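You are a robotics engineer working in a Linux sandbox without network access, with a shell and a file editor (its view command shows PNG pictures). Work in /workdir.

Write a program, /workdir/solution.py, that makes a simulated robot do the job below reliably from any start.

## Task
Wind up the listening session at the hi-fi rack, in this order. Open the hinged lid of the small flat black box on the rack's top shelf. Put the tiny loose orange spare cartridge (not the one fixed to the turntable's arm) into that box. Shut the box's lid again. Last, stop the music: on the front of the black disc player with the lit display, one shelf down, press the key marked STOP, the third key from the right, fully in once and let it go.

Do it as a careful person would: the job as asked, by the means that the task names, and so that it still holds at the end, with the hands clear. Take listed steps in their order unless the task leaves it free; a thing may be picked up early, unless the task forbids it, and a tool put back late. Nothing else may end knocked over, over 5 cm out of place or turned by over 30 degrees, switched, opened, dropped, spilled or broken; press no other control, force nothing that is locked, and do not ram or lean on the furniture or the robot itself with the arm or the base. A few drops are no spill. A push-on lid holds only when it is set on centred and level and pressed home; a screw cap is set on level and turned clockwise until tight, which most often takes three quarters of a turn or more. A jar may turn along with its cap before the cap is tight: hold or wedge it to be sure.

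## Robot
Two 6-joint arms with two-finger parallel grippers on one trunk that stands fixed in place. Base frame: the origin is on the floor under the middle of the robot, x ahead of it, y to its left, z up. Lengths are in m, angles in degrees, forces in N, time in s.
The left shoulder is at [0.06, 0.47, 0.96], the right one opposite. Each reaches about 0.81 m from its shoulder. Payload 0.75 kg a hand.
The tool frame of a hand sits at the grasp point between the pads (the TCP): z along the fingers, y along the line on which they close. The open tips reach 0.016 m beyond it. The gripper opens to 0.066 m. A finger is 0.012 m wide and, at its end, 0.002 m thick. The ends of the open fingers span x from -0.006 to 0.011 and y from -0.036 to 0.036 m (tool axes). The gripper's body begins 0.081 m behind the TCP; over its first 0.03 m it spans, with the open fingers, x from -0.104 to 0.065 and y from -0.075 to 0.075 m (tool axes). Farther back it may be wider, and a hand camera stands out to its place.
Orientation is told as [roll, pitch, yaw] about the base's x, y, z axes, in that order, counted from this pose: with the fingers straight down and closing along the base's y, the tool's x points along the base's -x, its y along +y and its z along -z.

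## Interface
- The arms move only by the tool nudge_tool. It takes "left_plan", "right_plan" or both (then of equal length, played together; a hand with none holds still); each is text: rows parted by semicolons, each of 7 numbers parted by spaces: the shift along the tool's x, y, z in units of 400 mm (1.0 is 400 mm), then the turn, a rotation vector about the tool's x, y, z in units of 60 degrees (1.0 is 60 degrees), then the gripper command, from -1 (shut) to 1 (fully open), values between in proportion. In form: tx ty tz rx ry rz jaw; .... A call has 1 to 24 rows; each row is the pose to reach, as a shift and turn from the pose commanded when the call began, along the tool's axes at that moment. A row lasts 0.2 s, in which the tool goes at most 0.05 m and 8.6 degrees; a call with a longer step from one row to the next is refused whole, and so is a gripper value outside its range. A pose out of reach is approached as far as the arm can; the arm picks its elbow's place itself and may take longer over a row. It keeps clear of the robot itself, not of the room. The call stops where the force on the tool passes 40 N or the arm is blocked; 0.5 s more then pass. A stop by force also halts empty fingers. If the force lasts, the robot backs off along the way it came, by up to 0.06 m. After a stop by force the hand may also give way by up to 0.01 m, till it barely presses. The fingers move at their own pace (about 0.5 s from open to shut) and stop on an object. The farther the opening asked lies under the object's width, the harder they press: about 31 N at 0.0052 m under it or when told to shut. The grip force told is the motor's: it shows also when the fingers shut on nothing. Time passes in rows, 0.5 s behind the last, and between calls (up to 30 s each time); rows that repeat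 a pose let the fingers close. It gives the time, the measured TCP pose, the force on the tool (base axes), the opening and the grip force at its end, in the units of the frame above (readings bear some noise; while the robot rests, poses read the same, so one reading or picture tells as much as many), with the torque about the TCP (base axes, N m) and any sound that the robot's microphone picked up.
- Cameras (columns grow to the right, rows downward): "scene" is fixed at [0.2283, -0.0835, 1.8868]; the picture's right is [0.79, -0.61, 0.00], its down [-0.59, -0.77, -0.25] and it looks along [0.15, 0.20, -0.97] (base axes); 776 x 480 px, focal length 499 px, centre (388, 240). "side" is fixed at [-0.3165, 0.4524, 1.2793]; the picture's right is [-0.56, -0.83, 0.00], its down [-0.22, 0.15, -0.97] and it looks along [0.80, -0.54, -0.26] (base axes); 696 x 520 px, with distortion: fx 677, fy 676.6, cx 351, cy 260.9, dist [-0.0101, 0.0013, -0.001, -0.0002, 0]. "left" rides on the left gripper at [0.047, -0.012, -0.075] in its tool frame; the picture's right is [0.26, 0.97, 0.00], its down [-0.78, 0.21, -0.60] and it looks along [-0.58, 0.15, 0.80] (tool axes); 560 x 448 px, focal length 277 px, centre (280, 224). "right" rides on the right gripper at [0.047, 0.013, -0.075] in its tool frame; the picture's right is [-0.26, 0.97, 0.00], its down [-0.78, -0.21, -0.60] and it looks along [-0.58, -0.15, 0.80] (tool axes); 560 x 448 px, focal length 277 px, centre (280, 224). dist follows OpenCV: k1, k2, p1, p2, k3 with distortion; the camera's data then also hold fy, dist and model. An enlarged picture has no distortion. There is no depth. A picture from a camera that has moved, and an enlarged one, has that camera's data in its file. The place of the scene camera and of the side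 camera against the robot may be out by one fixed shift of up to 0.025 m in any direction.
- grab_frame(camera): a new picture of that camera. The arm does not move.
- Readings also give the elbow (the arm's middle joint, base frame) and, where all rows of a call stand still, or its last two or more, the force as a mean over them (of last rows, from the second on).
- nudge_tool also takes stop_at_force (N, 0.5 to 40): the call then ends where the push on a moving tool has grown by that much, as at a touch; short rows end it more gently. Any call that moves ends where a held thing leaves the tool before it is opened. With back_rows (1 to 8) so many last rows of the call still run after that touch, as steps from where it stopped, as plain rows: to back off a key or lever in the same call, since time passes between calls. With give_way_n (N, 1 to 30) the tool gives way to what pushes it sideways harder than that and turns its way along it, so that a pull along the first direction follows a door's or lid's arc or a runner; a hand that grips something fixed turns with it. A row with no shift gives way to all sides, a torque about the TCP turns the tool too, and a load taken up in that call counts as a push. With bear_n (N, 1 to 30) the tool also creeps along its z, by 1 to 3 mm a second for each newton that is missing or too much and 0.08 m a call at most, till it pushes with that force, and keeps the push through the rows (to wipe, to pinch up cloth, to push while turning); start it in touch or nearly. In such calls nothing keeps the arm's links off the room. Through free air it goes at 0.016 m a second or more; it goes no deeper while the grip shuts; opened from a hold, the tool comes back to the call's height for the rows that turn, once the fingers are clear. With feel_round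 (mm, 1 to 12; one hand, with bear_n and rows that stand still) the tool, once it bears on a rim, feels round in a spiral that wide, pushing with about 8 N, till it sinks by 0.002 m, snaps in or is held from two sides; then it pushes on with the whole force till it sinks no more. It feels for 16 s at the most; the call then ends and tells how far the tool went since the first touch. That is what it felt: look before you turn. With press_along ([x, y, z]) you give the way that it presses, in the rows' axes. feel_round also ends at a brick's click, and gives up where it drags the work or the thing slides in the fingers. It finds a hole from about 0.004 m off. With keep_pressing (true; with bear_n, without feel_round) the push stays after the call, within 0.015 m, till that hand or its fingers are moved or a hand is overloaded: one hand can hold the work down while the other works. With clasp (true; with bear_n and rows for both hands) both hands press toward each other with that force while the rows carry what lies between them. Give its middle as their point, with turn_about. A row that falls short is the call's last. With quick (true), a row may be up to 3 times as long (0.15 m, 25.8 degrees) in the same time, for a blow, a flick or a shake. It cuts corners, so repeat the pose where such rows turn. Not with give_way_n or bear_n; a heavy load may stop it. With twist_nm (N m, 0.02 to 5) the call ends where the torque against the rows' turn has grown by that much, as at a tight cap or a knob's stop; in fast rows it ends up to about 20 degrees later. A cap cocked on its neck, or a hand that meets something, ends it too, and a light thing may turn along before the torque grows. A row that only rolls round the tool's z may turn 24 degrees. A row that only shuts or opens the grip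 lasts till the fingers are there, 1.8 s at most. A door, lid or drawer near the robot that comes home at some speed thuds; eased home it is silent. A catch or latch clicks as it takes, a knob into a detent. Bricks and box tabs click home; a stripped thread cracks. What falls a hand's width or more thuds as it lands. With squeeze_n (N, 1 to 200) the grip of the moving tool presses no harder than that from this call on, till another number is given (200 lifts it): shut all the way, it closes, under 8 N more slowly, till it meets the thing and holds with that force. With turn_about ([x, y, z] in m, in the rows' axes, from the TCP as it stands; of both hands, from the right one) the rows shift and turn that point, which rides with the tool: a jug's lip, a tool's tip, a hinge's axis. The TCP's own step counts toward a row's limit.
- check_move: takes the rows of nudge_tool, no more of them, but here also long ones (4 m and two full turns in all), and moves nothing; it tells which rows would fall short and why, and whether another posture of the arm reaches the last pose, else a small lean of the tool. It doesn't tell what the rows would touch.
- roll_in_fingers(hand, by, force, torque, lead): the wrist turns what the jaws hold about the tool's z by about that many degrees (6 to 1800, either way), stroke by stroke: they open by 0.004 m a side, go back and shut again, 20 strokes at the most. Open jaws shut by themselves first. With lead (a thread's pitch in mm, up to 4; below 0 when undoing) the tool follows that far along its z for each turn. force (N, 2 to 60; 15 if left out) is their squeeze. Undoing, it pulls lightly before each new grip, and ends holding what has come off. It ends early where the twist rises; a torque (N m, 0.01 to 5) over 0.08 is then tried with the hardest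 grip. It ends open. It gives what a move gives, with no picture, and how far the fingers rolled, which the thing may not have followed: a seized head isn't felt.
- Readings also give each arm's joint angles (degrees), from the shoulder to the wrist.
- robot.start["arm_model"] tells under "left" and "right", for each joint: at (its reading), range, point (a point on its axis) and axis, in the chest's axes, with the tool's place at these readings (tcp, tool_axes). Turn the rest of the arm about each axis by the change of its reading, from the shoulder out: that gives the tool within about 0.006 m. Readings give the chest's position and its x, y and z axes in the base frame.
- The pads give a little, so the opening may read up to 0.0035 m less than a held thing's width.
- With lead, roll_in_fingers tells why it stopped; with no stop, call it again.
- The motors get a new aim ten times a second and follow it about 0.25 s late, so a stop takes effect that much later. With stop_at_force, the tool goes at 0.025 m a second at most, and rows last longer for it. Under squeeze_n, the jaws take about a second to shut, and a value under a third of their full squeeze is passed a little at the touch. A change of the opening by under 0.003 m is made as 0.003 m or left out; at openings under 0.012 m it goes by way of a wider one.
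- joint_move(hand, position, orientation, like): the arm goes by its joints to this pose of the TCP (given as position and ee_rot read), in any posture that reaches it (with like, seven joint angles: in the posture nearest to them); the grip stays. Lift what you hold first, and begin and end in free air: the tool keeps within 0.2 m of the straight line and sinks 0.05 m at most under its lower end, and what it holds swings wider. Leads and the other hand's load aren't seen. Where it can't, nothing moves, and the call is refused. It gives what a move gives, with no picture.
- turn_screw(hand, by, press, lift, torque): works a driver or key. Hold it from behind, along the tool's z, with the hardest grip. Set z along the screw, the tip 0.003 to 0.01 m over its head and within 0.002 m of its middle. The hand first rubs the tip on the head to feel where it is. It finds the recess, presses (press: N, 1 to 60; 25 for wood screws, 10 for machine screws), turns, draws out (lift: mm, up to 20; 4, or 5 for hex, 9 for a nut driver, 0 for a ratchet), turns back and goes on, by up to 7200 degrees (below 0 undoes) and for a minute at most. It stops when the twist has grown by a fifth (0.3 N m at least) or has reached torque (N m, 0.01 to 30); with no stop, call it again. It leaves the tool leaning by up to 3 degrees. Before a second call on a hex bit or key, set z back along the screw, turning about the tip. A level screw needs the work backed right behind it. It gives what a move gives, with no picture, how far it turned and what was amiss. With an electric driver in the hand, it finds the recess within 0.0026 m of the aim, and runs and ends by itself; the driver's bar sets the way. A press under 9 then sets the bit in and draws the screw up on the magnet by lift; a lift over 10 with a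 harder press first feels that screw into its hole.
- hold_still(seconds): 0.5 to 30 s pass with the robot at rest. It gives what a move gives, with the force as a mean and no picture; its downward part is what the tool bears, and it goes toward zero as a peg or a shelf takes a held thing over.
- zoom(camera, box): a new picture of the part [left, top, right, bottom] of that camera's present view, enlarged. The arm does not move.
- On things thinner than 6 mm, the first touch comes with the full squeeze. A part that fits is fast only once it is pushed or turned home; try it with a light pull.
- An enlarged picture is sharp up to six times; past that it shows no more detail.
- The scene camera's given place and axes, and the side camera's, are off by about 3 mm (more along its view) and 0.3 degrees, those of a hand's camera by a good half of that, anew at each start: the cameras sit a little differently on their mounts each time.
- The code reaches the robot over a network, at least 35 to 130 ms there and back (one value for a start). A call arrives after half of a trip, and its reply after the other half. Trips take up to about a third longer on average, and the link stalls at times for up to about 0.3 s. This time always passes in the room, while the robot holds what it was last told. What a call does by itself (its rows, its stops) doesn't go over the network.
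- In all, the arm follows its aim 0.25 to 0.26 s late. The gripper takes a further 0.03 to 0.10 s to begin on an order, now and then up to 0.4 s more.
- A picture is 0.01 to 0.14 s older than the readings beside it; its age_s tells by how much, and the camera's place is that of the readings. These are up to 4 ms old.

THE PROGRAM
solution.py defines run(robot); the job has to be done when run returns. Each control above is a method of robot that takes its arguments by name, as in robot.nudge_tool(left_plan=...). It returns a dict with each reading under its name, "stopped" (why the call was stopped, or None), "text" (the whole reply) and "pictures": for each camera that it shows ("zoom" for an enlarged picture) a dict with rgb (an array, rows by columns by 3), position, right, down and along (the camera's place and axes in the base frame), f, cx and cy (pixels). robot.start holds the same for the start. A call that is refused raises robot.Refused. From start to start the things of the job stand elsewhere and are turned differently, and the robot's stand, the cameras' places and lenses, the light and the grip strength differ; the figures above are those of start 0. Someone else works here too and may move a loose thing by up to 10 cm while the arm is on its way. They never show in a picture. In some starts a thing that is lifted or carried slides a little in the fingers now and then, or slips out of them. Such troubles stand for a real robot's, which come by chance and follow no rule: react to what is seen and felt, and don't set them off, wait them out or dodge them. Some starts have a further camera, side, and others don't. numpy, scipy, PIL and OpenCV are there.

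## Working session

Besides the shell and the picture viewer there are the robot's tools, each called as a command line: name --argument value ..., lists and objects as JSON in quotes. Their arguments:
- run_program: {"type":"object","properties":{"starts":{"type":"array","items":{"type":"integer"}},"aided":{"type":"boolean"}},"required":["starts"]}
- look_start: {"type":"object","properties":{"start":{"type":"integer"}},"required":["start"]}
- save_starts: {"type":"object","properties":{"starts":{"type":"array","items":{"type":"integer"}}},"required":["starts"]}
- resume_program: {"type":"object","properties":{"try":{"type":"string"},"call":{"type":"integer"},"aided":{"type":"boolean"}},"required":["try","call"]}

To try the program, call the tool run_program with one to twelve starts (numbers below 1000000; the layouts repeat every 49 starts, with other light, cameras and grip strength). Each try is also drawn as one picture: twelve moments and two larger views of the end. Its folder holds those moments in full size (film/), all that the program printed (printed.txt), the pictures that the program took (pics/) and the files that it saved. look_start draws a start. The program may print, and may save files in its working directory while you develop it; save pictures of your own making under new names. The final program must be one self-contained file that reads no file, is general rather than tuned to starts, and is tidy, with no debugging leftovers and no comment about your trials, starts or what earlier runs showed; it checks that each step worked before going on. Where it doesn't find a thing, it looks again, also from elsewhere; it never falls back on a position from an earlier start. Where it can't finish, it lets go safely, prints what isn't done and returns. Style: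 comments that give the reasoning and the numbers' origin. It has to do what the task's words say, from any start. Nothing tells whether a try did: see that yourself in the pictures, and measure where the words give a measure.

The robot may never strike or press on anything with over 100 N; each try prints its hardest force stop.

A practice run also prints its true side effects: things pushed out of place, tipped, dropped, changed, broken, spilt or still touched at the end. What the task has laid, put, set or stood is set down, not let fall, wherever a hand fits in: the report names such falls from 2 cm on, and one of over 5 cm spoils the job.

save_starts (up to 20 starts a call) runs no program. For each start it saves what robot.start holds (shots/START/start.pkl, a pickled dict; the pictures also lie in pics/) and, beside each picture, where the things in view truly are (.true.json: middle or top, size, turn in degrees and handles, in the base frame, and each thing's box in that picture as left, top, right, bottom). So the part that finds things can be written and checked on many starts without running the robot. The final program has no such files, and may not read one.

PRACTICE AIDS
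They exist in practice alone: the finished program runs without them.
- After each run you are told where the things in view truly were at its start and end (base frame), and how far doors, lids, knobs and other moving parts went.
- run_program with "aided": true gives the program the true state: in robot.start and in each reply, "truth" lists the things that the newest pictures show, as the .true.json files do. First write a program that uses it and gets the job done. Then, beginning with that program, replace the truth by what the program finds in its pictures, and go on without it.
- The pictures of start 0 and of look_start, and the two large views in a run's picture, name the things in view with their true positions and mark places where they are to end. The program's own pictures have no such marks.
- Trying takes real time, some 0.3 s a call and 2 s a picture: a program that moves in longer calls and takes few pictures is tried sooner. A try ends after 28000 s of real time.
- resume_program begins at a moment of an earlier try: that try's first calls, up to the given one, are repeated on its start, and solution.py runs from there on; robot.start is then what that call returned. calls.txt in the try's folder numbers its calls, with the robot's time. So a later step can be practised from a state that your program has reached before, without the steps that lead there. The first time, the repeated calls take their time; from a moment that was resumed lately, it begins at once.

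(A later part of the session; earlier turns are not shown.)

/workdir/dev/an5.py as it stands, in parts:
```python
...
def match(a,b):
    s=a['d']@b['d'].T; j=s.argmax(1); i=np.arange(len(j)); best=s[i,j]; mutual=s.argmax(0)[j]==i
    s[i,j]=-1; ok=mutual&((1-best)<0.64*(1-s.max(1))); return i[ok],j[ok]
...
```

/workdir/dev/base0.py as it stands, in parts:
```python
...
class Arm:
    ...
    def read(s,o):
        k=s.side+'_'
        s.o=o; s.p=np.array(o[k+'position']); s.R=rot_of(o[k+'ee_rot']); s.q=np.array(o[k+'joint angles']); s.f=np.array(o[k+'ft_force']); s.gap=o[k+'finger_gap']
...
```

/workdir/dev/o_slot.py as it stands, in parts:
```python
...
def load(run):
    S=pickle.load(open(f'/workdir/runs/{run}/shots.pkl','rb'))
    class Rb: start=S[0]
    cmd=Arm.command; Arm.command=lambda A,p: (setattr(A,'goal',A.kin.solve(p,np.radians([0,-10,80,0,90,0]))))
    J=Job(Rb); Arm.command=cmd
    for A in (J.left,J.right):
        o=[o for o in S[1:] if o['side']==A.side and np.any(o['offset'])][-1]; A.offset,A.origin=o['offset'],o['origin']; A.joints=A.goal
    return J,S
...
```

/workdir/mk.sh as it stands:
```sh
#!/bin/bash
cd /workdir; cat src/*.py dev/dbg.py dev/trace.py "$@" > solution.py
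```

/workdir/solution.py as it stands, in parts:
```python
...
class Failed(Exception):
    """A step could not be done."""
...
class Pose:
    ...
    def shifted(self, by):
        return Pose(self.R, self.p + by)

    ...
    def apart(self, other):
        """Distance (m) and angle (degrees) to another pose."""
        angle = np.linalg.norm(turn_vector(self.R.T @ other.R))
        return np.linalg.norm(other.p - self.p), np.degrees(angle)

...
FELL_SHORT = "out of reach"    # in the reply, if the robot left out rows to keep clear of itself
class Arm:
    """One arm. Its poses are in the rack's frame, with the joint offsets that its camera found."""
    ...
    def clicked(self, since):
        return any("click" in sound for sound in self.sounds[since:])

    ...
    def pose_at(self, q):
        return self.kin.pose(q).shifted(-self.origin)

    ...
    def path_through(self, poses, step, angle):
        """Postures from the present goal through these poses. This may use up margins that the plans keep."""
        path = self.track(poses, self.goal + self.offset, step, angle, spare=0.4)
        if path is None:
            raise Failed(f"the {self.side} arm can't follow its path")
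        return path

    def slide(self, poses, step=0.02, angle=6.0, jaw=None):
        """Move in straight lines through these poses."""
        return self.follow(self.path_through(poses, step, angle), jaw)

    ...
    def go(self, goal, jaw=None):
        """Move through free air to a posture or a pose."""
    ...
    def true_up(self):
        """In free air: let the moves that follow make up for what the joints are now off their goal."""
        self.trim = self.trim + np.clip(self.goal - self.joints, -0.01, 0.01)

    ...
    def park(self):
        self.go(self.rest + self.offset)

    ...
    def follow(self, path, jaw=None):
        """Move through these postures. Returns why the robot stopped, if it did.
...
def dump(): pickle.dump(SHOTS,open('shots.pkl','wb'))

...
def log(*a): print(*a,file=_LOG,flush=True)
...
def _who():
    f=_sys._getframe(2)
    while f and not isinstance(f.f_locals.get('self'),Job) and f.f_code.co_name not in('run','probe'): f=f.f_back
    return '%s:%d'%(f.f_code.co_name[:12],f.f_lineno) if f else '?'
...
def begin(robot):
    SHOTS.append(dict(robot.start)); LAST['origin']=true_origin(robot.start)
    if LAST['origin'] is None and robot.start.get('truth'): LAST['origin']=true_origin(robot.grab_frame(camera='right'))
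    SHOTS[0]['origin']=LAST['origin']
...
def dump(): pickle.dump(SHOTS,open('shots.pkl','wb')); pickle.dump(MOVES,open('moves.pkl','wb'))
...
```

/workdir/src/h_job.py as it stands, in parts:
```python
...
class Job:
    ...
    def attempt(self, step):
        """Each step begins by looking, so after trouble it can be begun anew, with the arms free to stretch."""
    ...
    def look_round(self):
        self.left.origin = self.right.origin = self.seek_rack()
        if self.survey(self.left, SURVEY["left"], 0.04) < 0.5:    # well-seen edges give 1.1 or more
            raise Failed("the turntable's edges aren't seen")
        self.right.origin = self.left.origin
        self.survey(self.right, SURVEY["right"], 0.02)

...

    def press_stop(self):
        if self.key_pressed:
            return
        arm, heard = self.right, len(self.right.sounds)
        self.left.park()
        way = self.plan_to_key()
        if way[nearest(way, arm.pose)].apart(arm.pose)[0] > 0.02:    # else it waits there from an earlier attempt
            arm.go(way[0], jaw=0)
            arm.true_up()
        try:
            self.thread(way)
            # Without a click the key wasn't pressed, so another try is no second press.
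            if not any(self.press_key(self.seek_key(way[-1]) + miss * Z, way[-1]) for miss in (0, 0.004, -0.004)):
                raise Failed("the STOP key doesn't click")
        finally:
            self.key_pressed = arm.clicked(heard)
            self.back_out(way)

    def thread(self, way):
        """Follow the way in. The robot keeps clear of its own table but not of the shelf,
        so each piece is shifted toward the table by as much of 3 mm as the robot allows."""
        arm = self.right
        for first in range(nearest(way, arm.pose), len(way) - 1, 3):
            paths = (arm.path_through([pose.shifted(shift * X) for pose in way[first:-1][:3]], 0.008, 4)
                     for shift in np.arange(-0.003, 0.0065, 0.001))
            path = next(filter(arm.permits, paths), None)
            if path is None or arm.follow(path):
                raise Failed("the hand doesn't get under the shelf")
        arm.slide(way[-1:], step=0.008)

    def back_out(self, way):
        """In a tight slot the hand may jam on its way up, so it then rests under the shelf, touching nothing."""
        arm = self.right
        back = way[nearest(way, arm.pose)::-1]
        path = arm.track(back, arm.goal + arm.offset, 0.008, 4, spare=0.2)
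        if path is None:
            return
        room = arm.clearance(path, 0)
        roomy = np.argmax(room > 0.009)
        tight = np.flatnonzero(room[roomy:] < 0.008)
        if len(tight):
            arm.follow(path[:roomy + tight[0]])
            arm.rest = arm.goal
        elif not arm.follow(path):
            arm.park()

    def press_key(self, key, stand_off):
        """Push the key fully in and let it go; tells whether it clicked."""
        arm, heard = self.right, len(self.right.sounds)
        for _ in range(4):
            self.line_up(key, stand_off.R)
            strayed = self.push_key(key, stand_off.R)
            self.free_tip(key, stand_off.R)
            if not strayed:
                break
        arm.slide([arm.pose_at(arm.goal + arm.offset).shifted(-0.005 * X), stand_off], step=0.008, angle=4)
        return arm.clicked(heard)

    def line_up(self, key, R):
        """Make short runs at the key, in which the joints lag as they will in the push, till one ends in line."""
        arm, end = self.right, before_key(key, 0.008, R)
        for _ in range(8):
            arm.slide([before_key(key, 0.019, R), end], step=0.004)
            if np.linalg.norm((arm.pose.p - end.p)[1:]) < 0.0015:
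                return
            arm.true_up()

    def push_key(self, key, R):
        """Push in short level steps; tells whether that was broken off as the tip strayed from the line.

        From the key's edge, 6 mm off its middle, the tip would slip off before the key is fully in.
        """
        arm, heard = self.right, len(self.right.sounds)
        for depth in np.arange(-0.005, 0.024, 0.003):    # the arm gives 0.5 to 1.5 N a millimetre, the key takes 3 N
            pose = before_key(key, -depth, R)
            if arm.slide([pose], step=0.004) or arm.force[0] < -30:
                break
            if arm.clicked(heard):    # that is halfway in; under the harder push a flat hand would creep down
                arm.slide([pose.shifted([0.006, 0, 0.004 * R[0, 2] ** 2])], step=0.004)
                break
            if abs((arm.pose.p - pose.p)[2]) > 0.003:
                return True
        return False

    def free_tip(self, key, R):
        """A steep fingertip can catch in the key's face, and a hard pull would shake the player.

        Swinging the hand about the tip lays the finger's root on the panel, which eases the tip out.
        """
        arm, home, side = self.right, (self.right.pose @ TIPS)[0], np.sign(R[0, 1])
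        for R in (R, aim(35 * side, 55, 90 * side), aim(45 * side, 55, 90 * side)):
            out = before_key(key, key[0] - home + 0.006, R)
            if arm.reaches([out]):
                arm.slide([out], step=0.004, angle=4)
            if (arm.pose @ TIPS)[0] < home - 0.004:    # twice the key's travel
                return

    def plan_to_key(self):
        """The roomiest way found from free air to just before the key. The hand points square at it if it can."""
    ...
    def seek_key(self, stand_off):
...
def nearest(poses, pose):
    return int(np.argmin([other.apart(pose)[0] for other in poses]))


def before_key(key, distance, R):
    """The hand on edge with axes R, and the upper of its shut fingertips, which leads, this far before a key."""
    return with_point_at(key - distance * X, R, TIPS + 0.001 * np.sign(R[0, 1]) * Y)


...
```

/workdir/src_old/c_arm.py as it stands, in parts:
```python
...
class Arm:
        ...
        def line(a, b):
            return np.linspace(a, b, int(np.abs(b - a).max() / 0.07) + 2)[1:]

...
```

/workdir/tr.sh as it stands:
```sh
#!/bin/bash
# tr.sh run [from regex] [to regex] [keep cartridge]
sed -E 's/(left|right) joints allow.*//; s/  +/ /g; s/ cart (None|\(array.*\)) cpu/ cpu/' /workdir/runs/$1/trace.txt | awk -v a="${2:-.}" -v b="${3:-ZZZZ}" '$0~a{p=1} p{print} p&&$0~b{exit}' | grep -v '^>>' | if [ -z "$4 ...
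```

```bash
cd /workdir; ./tr.sh 083_start172 '<< put_box_back' | head -40; echo; grep -n CAL runs/083_start172/trace.txt; for s in 169 174 176; do echo == $s; ./tr.sh 083_start$s '<< seek_key' '<< press_key' | cut -c1-130; done
```

```text
<< put_box_back box [-3. 56. 0.] -2 lid 0 cpu 1.5
<< shut_lid box [-3. 56. 0.] -2 lid 0 cpu 3.6
press_sto:1378 l n15 t363 tip -277 339 291 h1 d80 g58 f 8 0 9 | box -1 55 13 y-2 t0 lid -0.0 
press_sto:1381 r n15 t370 tip -75 -355 99 h0 d61 g0 f 0 -1 5 | box -1 55 13 y-2 t0 lid -0.0 
thread:1400 r n5 t372 tip -77 -353 85 h0 d60 g0 f 2 1 6 | box -1 55 13 y-2 t0 lid -0.0 
thread:1400 r n6 t373 tip -77 -352 61 h0 d60 g0 f 1 1 7 | box -1 55 13 y-2 t0 lid -0.0 
thread:1400 r n6 t375 tip -78 -352 38 h0 d60 g0 f 1 0 6 | box -1 55 13 y-2 t0 lid -0.0 
thread:1400 r n6 t377 tip -79 -351 14 h0 d60 g0 f 0 0 5 | box -1 55 13 y-2 t0 lid -0.0 
thread:1400 r n6 t379 tip -78 -351 -11 h1 d60 g0 f 2 2 7 | box -1 55 13 y-2 t0 lid -0.0 
thread:1400 r n6 t381 tip -77 -351 -33 h0 d60 g0 f 2 2 6 | box -1 55 13 y-2 t0 lid -0.0 
thread:1400 r n7 t383 tip -77 -351 -58 h0 d60 g0 f 2 3 6 | box -1 55 13 y-2 t0 lid -0.0 
thread:1400 r n7 t385 tip -78 -351 -83 h0 d61 g0 f 0 0 5 | box -1 55 13 y-2 t0 lid -0.0 
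thread:1400 r n4 t386 tip -62 -353 -91 h0 d51 g0 f 2 1 5 | box -1 55 13 y-2 t0 lid -0.0 
thread:1400 r n4 t388 tip -49 -352 -96 h0 d42 g0 f 3 1 5 | box -1 55 13 y-2 t0 lid -0.0 
thread:1400 r n4 t389 tip -36 -352 -99 h0 d33 g0 f 2 0 5 | box -1 55 13 y-2 t0 lid -0.0 
thread:1400 r n4 t390 tip -26 -351 -107 h0 d27 g0 f -7 -8 8 | box -1 55 13 y-2 t0 lid -0.0 
thread:1400 r n6 t392 tip -27 -350 -130 h0 d27 g0 f -5 -6 9 | box -1 55 13 y-2 t0 lid -0.0 
thread:1400 r n4 t394 tip -23 -351 -151 h0 d28 g0 f -8 -6 8 | box -1 55 13 y-2 t0 lid -0.0 
thread:1400 r n4 t395 tip -15 -351 -166 h0 d27 g0 f -9 -6 8 | box -1 55 13 y-2 t0 lid -0.0 
thread:1400 r n5 t397 tip -13 -352 -187 h0 d28 g0 f -7 -6 10 | box -1 55 13 y-2 t0 lid -0.0 
thread:1400 r n3 t398 tip -4 -351 -186 h0 d25 g0 f -7 -6 10 | box -1 55 13 y-2 t0 lid -0.0 
thread:1402 r n2 t399 tip -1 -351 -189 h0 d25 g0 f -6 -5 7 | box -1 55 13 y-2 t0 lid -0.0 
seek_key:1494 r n5 t400 tip -1 -330 -197 h0 d25 g0 f -7 -9 11 | box -1 55 13 y-2 t0 lid -0.0 
<< seek_key [ 0.018 -0.3544 -0.1854] box [-3. 56. 0.] -2 lid 0 cpu 0.1
line_up:1436 r n11 t403 tip 7 -352 -192 h0 d25 g0 f -7 -5 7 | box -1 55 13 y-2 t0 lid -0.0 
line_up:1436 r n7 t405 tip 9 -356 -186 h0 d25 g0 f -9 -6 5 | box -1 55 13 y-2 t0 lid -0.0 
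push_key:1449 r n2 t406 tip 14 -355 -185 h0 d24 g0 f -9 -7 7 | box -1 55 13 y-2 t0 lid -0.0 
push_key:1449 r n2 t407 tip 17 -355 -184 h0 d24 g0 f -8 -6 8 | box -1 55 13 y-2 t0 lid -0.0 
push_key:1449 r n2 t408 tip 20 -354 -183 h0 d24 g0 f -9 -6 9 | box -1 55 13 y-2 t0 lid -0.0 
free_tip:1467 r n3 t410 tip 16 -356 -184 h0 d24 g0 f 9 5 -10 | box -1 55 13 y-2 t0 lid -0.0 
line_up:1436 r n8 t412 tip 10 -356 -186 h0 d25 g0 f -8 -6 6 | box -1 55 13 y-2 t0 lid -0.0 
push_key:1449 r n2 t413 tip 14 -355 -184 h0 d24 g0 f -9 -6 7 | box -1 55 13 y-2 t0 lid -0.0 
push_key:1449 r n2 t414 tip 17 -355 -183 h0 d24 g0 f -9 -5 9 | box -1 55 13 y-2 t0 lid -0.0 
free_tip:1467 r n3 t415 tip 12 -356 -184 h0 d24 g0 f 7 4 -10 | box -1 55 13 y-2 t0 lid -0.0 
line_up:1436 r n7 t417 tip 10 -355 -186 h0 d24 g0 f -7 -6 7 | box -1 55 13 y-2 t0 lid -0.0 
push_key:1449 r n2 t418 tip 14 -355 -184 h0 d24 g0 f -9 -6 8 | box -1 55 13 y-2 t0 lid -0.0 
push_key:1449 r n2 t419 tip 17 -355 -183 h0 d24 g0 f -9 -6 9 | box -1 55 13 y-2 t0 lid -0.0 
free_tip:1467 r n3 t420 tip 10 -356 -186 h0 d24 g0 f 6 5 -11 | box -1 55 13 y-2 t0 lid -0.0 
line_up:1436 r n7 t422 tip 10 -355 -185 h0 d24 g0 f -8 -6 7 | box -1 55 13 y-2 t0 lid -0.0 
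push_key:1449 r n2 t423 tip 14 -355 -184 h0 d24 g0 f -8 -6 6 | box -1 55 13 y-2 t0 lid -0.0 

8:CAL left 7 [-0.11 -0.05 -0.05 -0.13 -0.7   2.06] [ 3.5  0.  -1. ] 1.7399419892767551
16:CAL right 6 [ 0.31 -0.1  -0.1  -1.97 -1.18 -2.1 ] [3.  0.5 1. ] 0.29107256015929434
== 169
<< seek_key [ 0.018 -0.351 -0.1817] box [39. 72. 0.] -167 lid 0 cpu 0.1
line_up:1436 r n10 t322 tip 7 -350 -188 h0 d25 g0 f -7 -5 7 | box 43 69 13 y-167 t0 lid -0.0 
line_up:1436 r n7 t324 tip 9 -352 -183 h0 d25 g0 f -7 -7 7 | box 43 69 13 y-167 t0 lid -0.0 
push_key:1449 r n2 t326 tip 14 -351 -181 h0 d24 g0 f -8 -7 9 | box 43 69 13 y-167 t0 lid -0.0 
push_key:1449 r n2 t326 tip 16 -350 -180 h0 d24 g0 f -9 -8 9 | box 43 69 13 y-167 t0 lid -0.0 
push_key:1449 r n2 t328 tip 19 -350 -181 h0 d24 g0 f -9 -5 8 | box 43 69 13 y-167 t0 lid -0.0 
push_key:1449 r n2 t328 tip 21 -349 -182 h0 d25 g0 f -11 -7 10 | box 43 69 13 y-167 t0 lid -0.0 KEY 1.8 heard: click
push_key:1452 r n3 t330 tip 21 -347 -182 h0 d25 g0 f -16 -6 0 | box 43 69 13 y-167 t0 lid -0.0 KEY 2.0 
free_tip:1467 r n5 t331 tip 14 -354 -186 h0 d25 g0 f 10 7 -12 | box 43 69 13 y-167 t0 lid -0.0 
press_key:1429 r n4 t333 tip -2 -357 -190 h0 d25 g0 f 8 7 -13 | box 43 69 13 y-167 t0 lid -0.0 
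<< press_key True box [39. 72. 0.] -167 lid 0 cpu 0.1
== 174
<< seek_key [ 0.018 -0.3581 -0.1843] box [-14. 48. 0.] -164 lid 0 cpu 0.1
line_up:1436 r n12 t323 tip 9 -358 -188 h0 d24 g0 f -8 -8 7 | box -16 43 13 y-164 t0 lid -0.0 
line_up:1436 r n7 t325 tip 9 -357 -183 h0 d25 g0 f -8 -8 9 | box -16 43 13 y-164 t0 lid -0.0 
line_up:1436 r n7 t327 tip 10 -357 -183 h0 d24 g0 f -9 -8 10 | box -16 43 13 y-164 t0 lid -0.0 
line_up:1436 r n7 t329 tip 9 -358 -185 h0 d24 g0 f -8 -8 10 | box -16 43 13 y-164 t0 lid -0.0 
push_key:1449 r n2 t330 tip 12 -358 -185 h0 d24 g0 f -9 -9 9 | box -16 43 13 y-164 t0 lid -0.0 
push_key:1449 r n2 t331 tip 14 -358 -186 h0 d25 g0 f -11 -8 10 | box -16 43 13 y-164 t0 lid -0.0 KEY 0.2 
push_key:1449 r n2 t332 tip 15 -357 -187 h0 d25 g0 f -13 -9 10 | box -16 43 13 y-164 t0 lid -0.0 KEY 1.8 heard: click
push_key:1452 r n3 t333 tip 16 -354 -188 h0 d25 g0 f -16 -7 -1 | box -16 43 13 y-164 t0 lid -0.0 KEY 2.0 
free_tip:1467 r n5 t335 tip 7 -361 -191 h0 d25 g0 f 9 8 -13 | box -16 43 13 y-164 t0 lid -0.0 
press_key:1429 r n3 t336 tip -2 -358 -192 h0 d25 g0 f 4 5 -2 | box -16 43 13 y-164 t0 lid -0.0 
<< press_key True box [-14. 48. 0.] -164 lid 0 cpu 0.1
== 176
<< seek_key [ 0.018 -0.3503 -0.1831] box [-1. 57. 0.] -4 lid 0 cpu 0.1
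line_up:1436 r n10 t382 tip 10 -348 -185 h0 d24 g0 f -9 -6 9 | box 0 55 13 y-4 t0 lid -0.0 
line_up:1436 r n7 t384 tip 8 -350 -185 h0 d25 g0 f -9 -7 7 | box 0 55 13 y-4 t0 lid -0.0 
push_key:1449 r n2 t386 tip 13 -350 -184 h0 d25 g0 f -9 -6 9 | box 0 55 13 y-4 t0 lid -0.0 
push_key:1449 r n2 t387 tip 17 -350 -183 h0 d24 g0 f -10 -6 9 | box 0 55 13 y-4 t0 lid -0.0 
push_key:1449 r n2 t388 tip 19 -350 -183 h0 d24 g0 f -10 -8 8 | box 0 55 13 y-4 t0 lid -0.0 
push_key:1449 r n2 t389 tip 21 -350 -185 h0 d25 g0 f -12 -7 11 | box 0 55 13 y-4 t0 lid -0.0 
push_key:1449 r n2 t390 tip 23 -349 -185 h0 d25 g0 f -13 -7 9 | box 0 55 13 y-4 t0 lid -0.0 KEY 1.4 heard: click
push_key:1452 r n3 t391 tip 23 -347 -186 h0 d25 g0 f -17 -6 -1 | box 0 55 13 y-4 t0 lid -0.0 KEY 2.0 
free_tip:1467 r n5 t393 tip 16 -352 -186 h0 d25 g0 f 10 6 -12 | box 0 55 13 y-4 t0 lid -0.0 
press_key:1429 r n4 t394 tip -1 -355 -189 h0 d25 g0 f 8 7 -14 | box 0 55 13 y-4 t0 lid -0.0 
<< press_key True box [-1. 57. 0.] -4 lid 0 cpu 0.1
```

```bash
cd /workdir; for s in 250 266 299; do echo == $s; ./tr.sh 083_start$s '<< put_box_back' '<< seek_key' | sed -E 's/\| box.*lid -?0.0//' | cut -c1-150 | awk '/FAILED/{for(i=NR-3;i<NR;i++)print a[i]; c=6} {a[NR]=$0} c>0{print;c--}'; done; cat src/g_things.py | sed -n 40,80p
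```

```text
== 250
thread:1400 r n4 t340 tip -104 -239 -147 h178 d80 g0 f -3 -9 4  
thread:1400 r n4 t342 tip -91 -239 -147 h178 d84 g0 f 5 13 0  
thread:1400 r n4 t344 tip -82 -234 -143 h147 d88 g0 f 1 5 0  STOP out of reach 
FAILED the hand doesn't get under the shelf thread:1401
back_out:1415 r n12 t347 tip -127 -242 -148 h-178 d75 g0 f 4 13 -7  
withdraw:948 l n2 t348 tip -74 235 296 h-13 d82 g58 f -3 0 -3  
withdraw:948 r n2 t349 tip -127 -241 -146 h-178 d75 g0 f 0 -1 -6  
<< withdraw box [67. 66. 0.] 9 lid 0 cpu 0.0
press_sto:1378 l n2 t350 tip -74 235 296 h-13 d82 g58 f -4 0 -4  
== 266
thread:1400 r n4 t357 tip -100 -236 -147 h175 d82 g0 f 6 12 -6  
thread:1400 r n4 t358 tip -86 -237 -146 h174 d86 g0 f 4 9 -1  
thread:1400 r n5 t361 tip -86 -236 -145 h167 d87 g0 f 1 3 0  STOP out of reach 
FAILED the hand doesn't get under the shelf thread:1401
back_out:1415 r n10 t364 tip -127 -239 -143 h178 d75 g0 f 6 13 -9  
withdraw:948 l n2 t365 tip -79 337 296 h5 d82 g58 f 0 0 6  
withdraw:948 r n2 t366 tip -126 -240 -142 h179 d75 g0 f -2 0 -7  
<< withdraw box [ 5. 47. 0.] -1 lid 0 cpu 0.0
press_sto:1378 l n2 t367 tip -78 337 296 h5 d82 g58 f -1 0 5  
== 299
thread:1400 r n4 t328 tip -107 -239 -147 h178 d80 g0 f 0 0 3  
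thread:1400 r n4 t330 tip -95 -238 -146 h179 d84 g0 f 0 2 0  
thread:1400 r n4 t332 tip -88 -234 -144 h167 d87 g0 f -4 -9 0  STOP out of reach 
FAILED the hand doesn't get under the shelf thread:1401
back_out:1415 r n11 t335 tip -129 -244 -149 h-177 d76 g0 f 8 18 -5  
withdraw:948 l n2 t336 tip -76 233 299 h-12 d81 g58 f -1 -1 2  
withdraw:948 r n2 t337 tip -130 -242 -146 h-177 d75 g0 f 0 0 -7  
<< withdraw box [50. 75. 0.] 11 lid 0 cpu 0.0
press_sto:1378 l n2 t338 tip -76 233 299 h-12 d81 g58 f -2 -2 2  


def find_cartridge(view, floor=0.0):
    """The cartridge where it lies in the open on the top shelf, or None.

    The one on the tone arm, the curtains and the floor drop out: their rays don't end on the bare shelf.
    """
    fits = []
    for blob in orange_blobs(view):
        x, y, _ = place = view.on_plane(blob.mean(0), floor + CARTRIDGE[2] / 2)
        ahead = (view.camera.inv() @ place)[2] > 0.03
        on_shelf = shelf_front(y) - 0.01 < x < 0.4 and -0.52 < y < SHELF_LEFT + 0.02
        if ahead and on_shelf and (x < 0.05 or y > 0) and view.shows(blob + 3 * np.sign(blob - blob.mean(0))).all():
            fits.append(fit_cartridge(view, blob, floor))
    pose, misfit = min(fits, key=lambda fit: fit[1], default=(None, 1))
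    return pose if misfit < 0.0013 else None


# ---------------------------------------------------------------- finding the key

PANEL = np.array([[0, 0, -1], [-1, 0, 0], [0, 1, 0]])    # axes of the player's front as one reads it
STOP_KEY = np.array([0.018, -0.354, -0.185])             # the middle of its face, in the rack's frame

# "STOP" as printed on it, 0.4 mm a pixel.
STOP_WORD = bitmap("""
    00000000000000 07f1ffc3f83fe0 1ffbffeffe3ff8 1ffdffcfff3ff8 1e383e1e1f3c7c 1e001c1e0f3c3c
    1fc01c1c07bc7c 0ff81c3c07bff8 03fc1c3c07bff8 007c1c1c073ff0 081c1c1e0f3f80 3c3c1c1f1f3c00
    1ffc1c0ffe3c00 1ff81c07fc3c00 07f01801f83800 00000000000000""")


def find_stop_key(view):
    """The middle of the key that is marked STOP, or None."""
    pattern, frame, pitch = 1 + np.pad(STOP_WORD, ((6, 6), (4, 4))), Pose(PANEL, STOP_KEY), 0.0004
    image = blur(flat_patch(view, frame, 164, 88, pitch)[0], 1)    # 20 mm to either side, 12 mm up and down
    _, _, _, (u, v) = cv2.minMaxLoc(cv2.matchTemplate(image, blur(pattern, 1.5), cv2.TM_CCOEFF_NORMED))
    _, frame, _ = fit_print(view, pattern, frame @ Pose(np.eye(3), np.array([u - 50, 30 - v, 0]) * pitch), pitch)
    word, shown = flat_patch(view, frame, *STOP_WORD.shape[::-1], pitch)    # all keys have that outline
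    score = np.corrcoef(word.ravel(), blur(STOP_WORD, 0.8).ravel())[0, 1]
    return frame.p if score > 0.7 and shown.mean() > 0.7 else None
```

```bash
cd /workdir; grep -h 'STOP out of reach' runs/083_*/trace.txt | cut -c1-400; for s in 250 266; do echo == $s; ./tr.sh 083_start$s '<< withdraw' '<< seek_key' | sed -E 's/\| box.*lid -?0.0//' | cut -c1-100; done; head -c 600 runs/083_start250/calls.txt; grep -n check_move runs/083_start250/calls.txt | wc -l
```

```text
thread:1400      r n4  t344 tip -82 -234 -143 h147 d88 g0 f 1 5 0 | box 69 63 13 y9 t0 lid -0.0 | c 53 69 13 y-12 t0 STOP out of reach 
thread:1400      r n5  t361 tip -86 -236 -145 h167 d87 g0 f 1 3 0 | box 8 46 13 y-1 t0 lid -0.0 | c 1 63 13 y-31 t0 STOP out of reach 
thread:1400      r n4  t332 tip -88 -234 -144 h167 d87 g0 f -4 -9 0 | box 52 75 13 y12 t0 lid -0.0 | c 36 79 13 y-8 t0 STOP out of reach 
== 250
<< withdraw box [67. 66. 0.] 9 lid 0 cpu 0.0
press_sto:1378 l n2 t350 tip -74 235 296 h-13 d82 g58 f -4 0 -4  
thread:1400 r n5 t360 tip -130 -239 -141 h178 d78 g0 f -6 -15 3  
thread:1400 r n4 t361 tip -126 -239 -142 h178 d76 g0 f -6 -14 2  
thread:1400 r n4 t362 tip -111 -239 -143 h178 d79 g0 f -5 -13 4  
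thread:1400 r n4 t364 tip -95 -238 -147 h176 d83 g0 f 0 2 -1  
thread:1400 r n4 t365 tip -84 -235 -143 h154 d87 g0 f 2 10 6  
thread:1400 r n4 t367 tip -70 -238 -158 h3 d87 g0 f 0 1 5  
thread:1400 r n4 t368 tip -58 -240 -165 h0 d81 g0 f -1 -3 4  
thread:1400 r n4 t370 tip -50 -239 -171 h1 d78 g0 f 1 3 3  
thread:1400 r n4 t371 tip -36 -240 -174 h0 d72 g0 f 0 1 4  
thread:1400 r n4 t372 tip -26 -241 -179 h0 d68 g0 f 0 -2 5  
thread:1400 r n4 t374 tip -18 -240 -184 h0 d64 g0 f -1 -2 6  
thread:1400 r n4 t376 tip -12 -238 -189 h0 d60 g0 f -3 -15 6  
thread:1400 r n3 t377 tip -4 -240 -186 h0 d55 g0 f 1 3 3  
thread:1402 r n16 t381 tip -2 -355 -190 h0 d55 g0 f 3 11 -10  
seek_key:1494 r n5 t382 tip -1 -332 -195 h0 d55 g0 f -3 -10 6  
<< seek_key [ 0.018 -0.3553 -0.183 ] box [67. 66. 0.] 9 lid 0 cpu 0.1
== 266
<< withdraw box [ 5. 47. 0.] -1 lid 0 cpu 0.0
press_sto:1378 l n2 t367 tip -78 337 296 h5 d82 g58 f -1 0 5  
thread:1400 r n5 t377 tip -130 -239 -143 h179 d79 g0 f -6 -11 2  
thread:1400 r n4 t378 tip -130 -239 -141 h-179 d75 g0 f -7 -12 4  
thread:1400 r n4 t380 tip -118 -239 -145 h179 d77 g0 f -5 -10 5  
thread:1400 r n4 t382 tip -101 -239 -148 h179 d81 g0 f 5 10 -6  
thread:1400 r n4 t383 tip -86 -238 -146 h172 d86 g0 f 3 11 0  
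thread:1400 r n5 t386 tip -69 -239 -155 h10 d88 g0 f 0 2 6  
thread:1400 r n4 t388 tip -55 -240 -162 h0 d83 g0 f 1 3 5  
thread:1400 r n4 t390 tip -49 -240 -168 h0 d79 g0 f 1 2 6  
thread:1400 r n4 t391 tip -39 -240 -173 h0 d73 g0 f 2 3 4  
thread:1400 r n4 t393 tip -29 -240 -177 h0 d69 g0 f 1 2 5  
thread:1400 r n4 t394 tip -22 -240 -183 h0 d65 g0 f -1 -5 5  
thread:1400 r n4 t396 tip -12 -240 -186 h0 d61 g0 f 1 -1 5  
thread:1400 r n4 t398 tip -4 -240 -185 h0 d54 g0 f 1 1 4  
thread:1402 r n16 t401 tip -2 -356 -189 h0 d55 g0 f 2 9 -13  
seek_key:1494 r n5 t403 tip 0 -332 -196 h0 d55 g0 f -3 -8 8  
<< seek_key [ 0.018 -0.3502 -0.1867] box [ 5. 47. 0.] -1 lid 0 cpu 0.1
1 1.6 s joint_move
2 2.6 s joint_move
3 2.6 s grab_frame
4 6.3 s nudge_tool
5 6.4 s grab_frame
6 8.4 s nudge_tool
7 8.5 s grab_frame
8 11.7 s nudge_tool
9 11.8 s grab_frame
10 16.2 s nudge_tool
11 16.3 s grab_frame
12 20.1 s nudge_tool
13 20.2 s grab_frame
14 24.2 s nudge_tool
15 24.2 s grab_frame
16 28.3 s nudge_tool
17 28.3 s grab_frame
18 32.6 s nudge_tool
19 36.8 s nudge_tool
20 36.9 s grab_frame
21 38.9 s nudge_tool
22 39.0 s grab_frame
23 42.8 s nudge_tool
24 42.9 s grab_frame
25 45.5 s nudge_tool
26 45.5 s grab_frame
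27 48.4 s nudge_tool
28 48.4 s grab_frame
29 52.1 s nudge_tool
30 52.143
```

```bash
cd /workdir; python3 - <<'E'
import pickle,numpy as np
np.set_printoptions(precision=2,suppress=True,linewidth=200)
M=pickle.load(open('runs/083_start172/moves.pkl','rb'))
idx=[i for i,m in enumerate(M) if m[1].startswith(('line_up','push_key','free_tip'))]
for i in idx[:16]:
    s,w,j0,aims,j1,r=M[i]
    print(w.ljust(14),'moved',np.degrees(j1-j0),'aim moved',np.degrees(aims[-1]-aims[0]),'lag',np.degrees(aims[-1]-j1))
E
cat dev/resume.py; cat dev/p78.py
```

```text
line_up:1436   moved [-3.09 -1.64  2.9  -3.91 -0.43  1.64] aim moved [-3.63 -2.21  3.12 -4.68 -0.45  1.8 ] lag [-0.29 -0.68 -0.61 -0.26  0.03 -0.15]
line_up:1436   moved [-0.38 -0.66  0.47 -0.12  0.46  0.05] aim moved [-0.28 -0.57  0.28  0.1   0.4  -0.01] lag [-0.18 -0.6  -0.8  -0.04 -0.03 -0.22]
push_key:1449  moved [-0.37  0.07 -0.79 -0.02 -0.33 -0.38] aim moved [-0.3   0.14 -0.54 -0.08 -0.32 -0.32] lag [-0.1  -0.53 -0.56 -0.1  -0.03 -0.16]
push_key:1449  moved [-0.23  0.02 -0.42 -0.08 -0.22 -0.21] aim moved [-0.3   0.14 -0.54 -0.07 -0.33 -0.32] lag [-0.17 -0.4  -0.68 -0.1  -0.13 -0.26]
push_key:1449  moved [-0.33  0.01 -0.53 -0.15 -0.43 -0.41] aim moved [-0.29  0.15 -0.55 -0.07 -0.33 -0.32] lag [-0.13 -0.27 -0.7  -0.02 -0.03 -0.18]
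free_tip:1467  moved [ 0.51 -0.02  0.58  0.85  0.65  0.06] aim moved [ 0.71 -1.88  1.71  0.47  1.05  0.82] lag [ 0.07 -2.14  0.43 -0.4   0.37  0.58]
line_up:1436   moved [ 0.35 -0.14  1.08 -0.6   0.24  0.82] aim moved [ 0.17  1.46 -0.08 -0.24 -0.07  0.14] lag [-0.11 -0.54 -0.73 -0.04  0.06 -0.1 ]
push_key:1449  moved [-0.23  0.08 -0.7   0.13 -0.22 -0.44] aim moved [-0.3   0.14 -0.54 -0.08 -0.32 -0.32] lag [-0.18 -0.48 -0.57 -0.26 -0.04  0.02]
push_key:1449  moved [-0.33 -0.07 -0.33 -0.3  -0.27 -0.15] aim moved [-0.3   0.14 -0.54 -0.07 -0.33 -0.32] lag [-0.15 -0.27 -0.78 -0.03 -0.09 -0.14]
free_tip:1467  moved [ 0.6  -0.    0.59  1.03  0.6   0.14] aim moved [ 0.76 -1.9   1.78  0.52  1.09  0.86] lag [ 0.01 -2.16  0.41 -0.55  0.39  0.57]
line_up:1436   moved [ 0.11 -0.01  0.39 -0.6  -0.08  0.45] aim moved [-0.17  1.62 -0.69 -0.36 -0.44 -0.22] lag [-0.27 -0.54 -0.67 -0.31  0.03 -0.1 ]
push_key:1449  moved [-0.37  0.02 -0.54 -0.19 -0.23 -0.28] aim moved [-0.3   0.14 -0.54 -0.08 -0.32 -0.32] lag [-0.2  -0.42 -0.67 -0.2  -0.06 -0.14]
push_key:1449  moved [-0.29  0.05 -0.51 -0.   -0.24 -0.27] aim moved [-0.3   0.14 -0.54 -0.07 -0.33 -0.32] lag [-0.2  -0.33 -0.7  -0.27 -0.15 -0.18]
free_tip:1467  moved [ 0.44 -0.05  1.12 -0.09  0.57  0.39] aim moved [ 0.77 -1.9   1.79  0.52  1.1   0.86] lag [ 0.13 -2.19 -0.03  0.34  0.38  0.29]
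line_up:1436   moved [ 0.27 -0.04 -0.05  0.31  0.01  0.17] aim moved [-0.18  1.62 -0.71 -0.36 -0.45 -0.23] lag [-0.31 -0.53 -0.69 -0.33 -0.07 -0.11]
push_key:1449  moved [-0.45 -0.04 -0.63 -0.07 -0.52 -0.57] aim moved [-0.3   0.14 -0.54 -0.08 -0.32 -0.32] lag [-0.17 -0.35 -0.6  -0.34  0.12  0.14]

def resumed(robot,run,shot=-1):
    """A Job that goes on from a resumed moment, with the calibration of that run."""
    S=pickle.load(open(f'/workdir/runs/{run}/shots.pkl','rb')); SHOTS.append(S[0]); LAST['origin']=S[0]['origin']
    now=dict(robot.start); robot.start['arm_model']=S[0]['arm_model']
    for k in('chest position','chest axes'): robot.start[k]=S[0][k]
    cmd=Arm.command; Arm.command=lambda A,p: (setattr(A,'goal',A.kin.solve(p,np.radians([0,-10,80,0,90,0]))))
    J=Job(robot); Arm.command=cmd
    for A in (J.left,J.right):
        O=[o for o in S[1:] if o['side']==A.side and np.any(o['offset'])]
        if O: o=O[min(shot,len(O)-1)]; A.offset,A.origin=o['offset'],o['origin']
        A.jaw=A.gap
        A.command(A.kin.pose(A.joints+A.sag(A.joints))); log('resync',A.side,np.degrees(A.joints).round(1),true_state(A))
    return J
_perm=Arm.permits
def _p(A,path):
    r=_perm(A,path)
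    if not r: log('   refused')
    return r
Arm.permits=_p
def run(robot):
    RUN=[r for r,t in RUNS.items() if abs(t-robot.start['clock'])<0.15][0]
    J=resumed(robot,RUN); A=J.right; J.left.rest=J.left.joints
    try: J.attempt(J.press_stop)
    except Failed as e: print('FAILED',e)
    print(*[l[17:62]+l.split('|')[-1][20:].strip() for l in open('trace.txt') if 'leant' in l or 'STOP' in l],sep='\n'); print(open('trace.txt').read().count('refused'),'refused',J.key_pressed)
RUNS={'080_start168':318.4,'076_start116':311.2,'076_start119':347.2,'076_start103':317.0}
```

```bash
cd /workdir; rm -rf src_ctx13a; cp -r src src_ctx13a; python3 - <<'E'
p='src/h_job.py'; s=open(p).read()
a=s.index("    def press_stop(self):"); b=s.index("    def back_out(self, way):")
s=s[:a]+'''    def press_stop(self):
        if self.key_pressed:
            return
        arm, heard = self.right, len(self.right.sounds)
        self.left.park()
        way = self.plan_to_key()
        for _ in range(3):
            if way[nearest(way, arm.pose)].apart(arm.pose)[0] > 0.02:    # else it waits there after a try
                arm.go(way[0], jaw=0)
                arm.true_up()
            try:
                if self.thread(way):
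                    return self.press_key(way[-1])
            finally:
                self.key_pressed = arm.clicked(heard)
                self.back_out(way)
        raise Failed("the hand doesn't get under the shelf")

    def thread(self, way):
        """Follow the way in; tells whether the hand got there. The robot keeps clear of its own table but not
        of the shelf, so each piece is shifted toward the table by as much of 3 mm as the robot allows."""
        arm = self.right
        for first in range(nearest(way, arm.pose), len(way) - 1, 3):
            paths = (arm.path_through([pose.shifted(shift * X) for pose in way[first:-1][:3]], 0.008, 4)
                     for shift in np.arange(-0.003, 0.0065, 0.001))
            path = next(filter(arm.permits, paths), None)
            if path is None or arm.follow(path):
                return False
        return not arm.slide(way[-1:], step=0.008)

'''+s[b:]
a=s.index("    def press_key(self, key, stand_off):"); b=s.index("    def line_up(self, key, R):")
s=s[:a]+'''    def press_key(self, stand_off):
        """Push the key fully in and let it go. Without a click it wasn't pressed, so a new try is no second press."""
        arm, heard, R, misses = self.right, len(self.right.sounds), stand_off.R, [0, 0.004, -0.004]
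        for _ in range(8):
            key = self.seek_key(stand_off) + misses[0] * Z
            self.line_up(key, R)
            in_line = self.push_key(key, R)
            self.free_tip(key, R)
            arm.slide([arm.pose_at(arm.goal + arm.offset).shifted(-0.005 * X), stand_off], step=0.008, angle=4)
            if arm.clicked(heard):
                return
            if in_line:    # yet no click, so the fingertips aren't where they seem
                misses.append(misses.pop(0))
        raise Failed("the STOP key doesn't click")

'''+s[b:]
a=s.index("    def push_key(self, key, R):"); b=s.index("    def free_tip(self, key, R):")
s=s[:a]+'''    def push_key(self, key, R):
        """Push in short level steps, each made up for what the joints lag; tells whether the tip kept in line.

        From the key's edge, 6 mm off its middle, the tip would slip off before the key is fully in.
        """
        arm, heard, depth = self.right, len(self.right.sounds), -0.006
        for _ in range(20):
            pose = before_key(key, -depth, R)
            if arm.slide([pose], step=0.004) or arm.force[0] < -30:
                break
            if arm.clicked(heard):    # that is halfway in; under the harder push a flat hand would creep down
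                arm.slide([pose.shifted([0.006, 0, 0.004 * R[0, 2] ** 2])], step=0.004)
                break
            lag, _, stray = pose.p - arm.pose.p
            if abs(stray) > 0.0035:
                return False
            if lag > 0.008:    # the arm gives 0.5 to 1.5 N a millimetre, and the key takes 3 N
                break
            arm.true_up()
            if abs(stray) < 0.0015:
                depth += 0.002
        return True

'''+s[b:]
open(p,'w').write(s)
E
cat > dev/p79.py <<'E'
_send2=Arm.send
def _s2(A,rows,**k):
    nt=A.robot.nudge_tool
    r=_send2(A,rows,**k); return r
_take=Arm.take
def _tk(A,reply):
    t=reply.get('text','')
    if FELL_SHORT in t: log('TEXT',' '.join(l for l in t.split('\n') if not l.startswith(('left_','right_','chest','clock')))[:500])
    _take(A,reply)
Arm.take=_tk
_perm=Arm.permits
def _p(A,path):
    r=_perm(A,path)
    if not r: log('   refused')
    return r
Arm.permits=_p
_pk=Job.push_key
def _pk2(J,key,R):
    log('KEYAT',(key*1000).round(1)); r=_pk(J,key,R); log('PUSHED',r); return r
Job.push_key=_pk2
_prk=Job.press_key
def _prk2(J,so):
    for i in range(3): _prk(J,so)
Job.press_key=_prk2
_fi=Failed.__init__
Failed.__init__=lambda e,*a:(log("FAILED",*a,_who()),_fi(e,*a))[1]
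def run(robot):
    begin(robot); J=Job(robot)
    try:
        J.look_round(); J.attempt(J.press_stop)
    except Failed as e: print('FAILED',e)
    finally: dump()
E
cat > ks.sh <<'E'
#!/bin/bash
# ks.sh NNN : the pushes of the key: x,z of the tip against the aim
for d in /workdir/runs/$1_*; do echo "== $(basename $d) $(grep -c 'STOP out' $d/trace.txt) short, $(grep -c refused $d/trace.txt) refused, $(grep -c leant $d/trace.txt) leant"
python3 - $d <<'PY'
import sys,re
out=[]
for l in open(sys.argv[1]+'/trace.txt'):
    if l.startswith('KEYAT'): k=[float(x) for x in re.findall(r'-?[\d.]+',l)]; out=['  %.0f:'%k[2]]
    m=re.match(r'push_key.* tip (-?\d+) (-?\d+) (-?\d+) h-?\d+ d(\d+) g\d+ f (-?\d+)',l)
    if m:
        K=re.search(r'KEY ([\d.]+)',l)
        out.append('%s/%+.0f%s%s'%(m.group(1),int(m.group(3))-k[2]+0.8,'K'+K.group(1) if K else '','*' if 'click' in l else '')); last=m
    if l.startswith('PUSHED'): print(*out,'d'+last.group(4),'f'+last.group(5),'dy%+.0f'%(int(last.group(2))-k[1]),l.split()[1][0])
PY
done
E
chmod +x ks.sh; ./mk.sh dev/p79.py; python3 -c "import ast;ast.parse(open('solution.py').read())"
```

```text
(no output)
```

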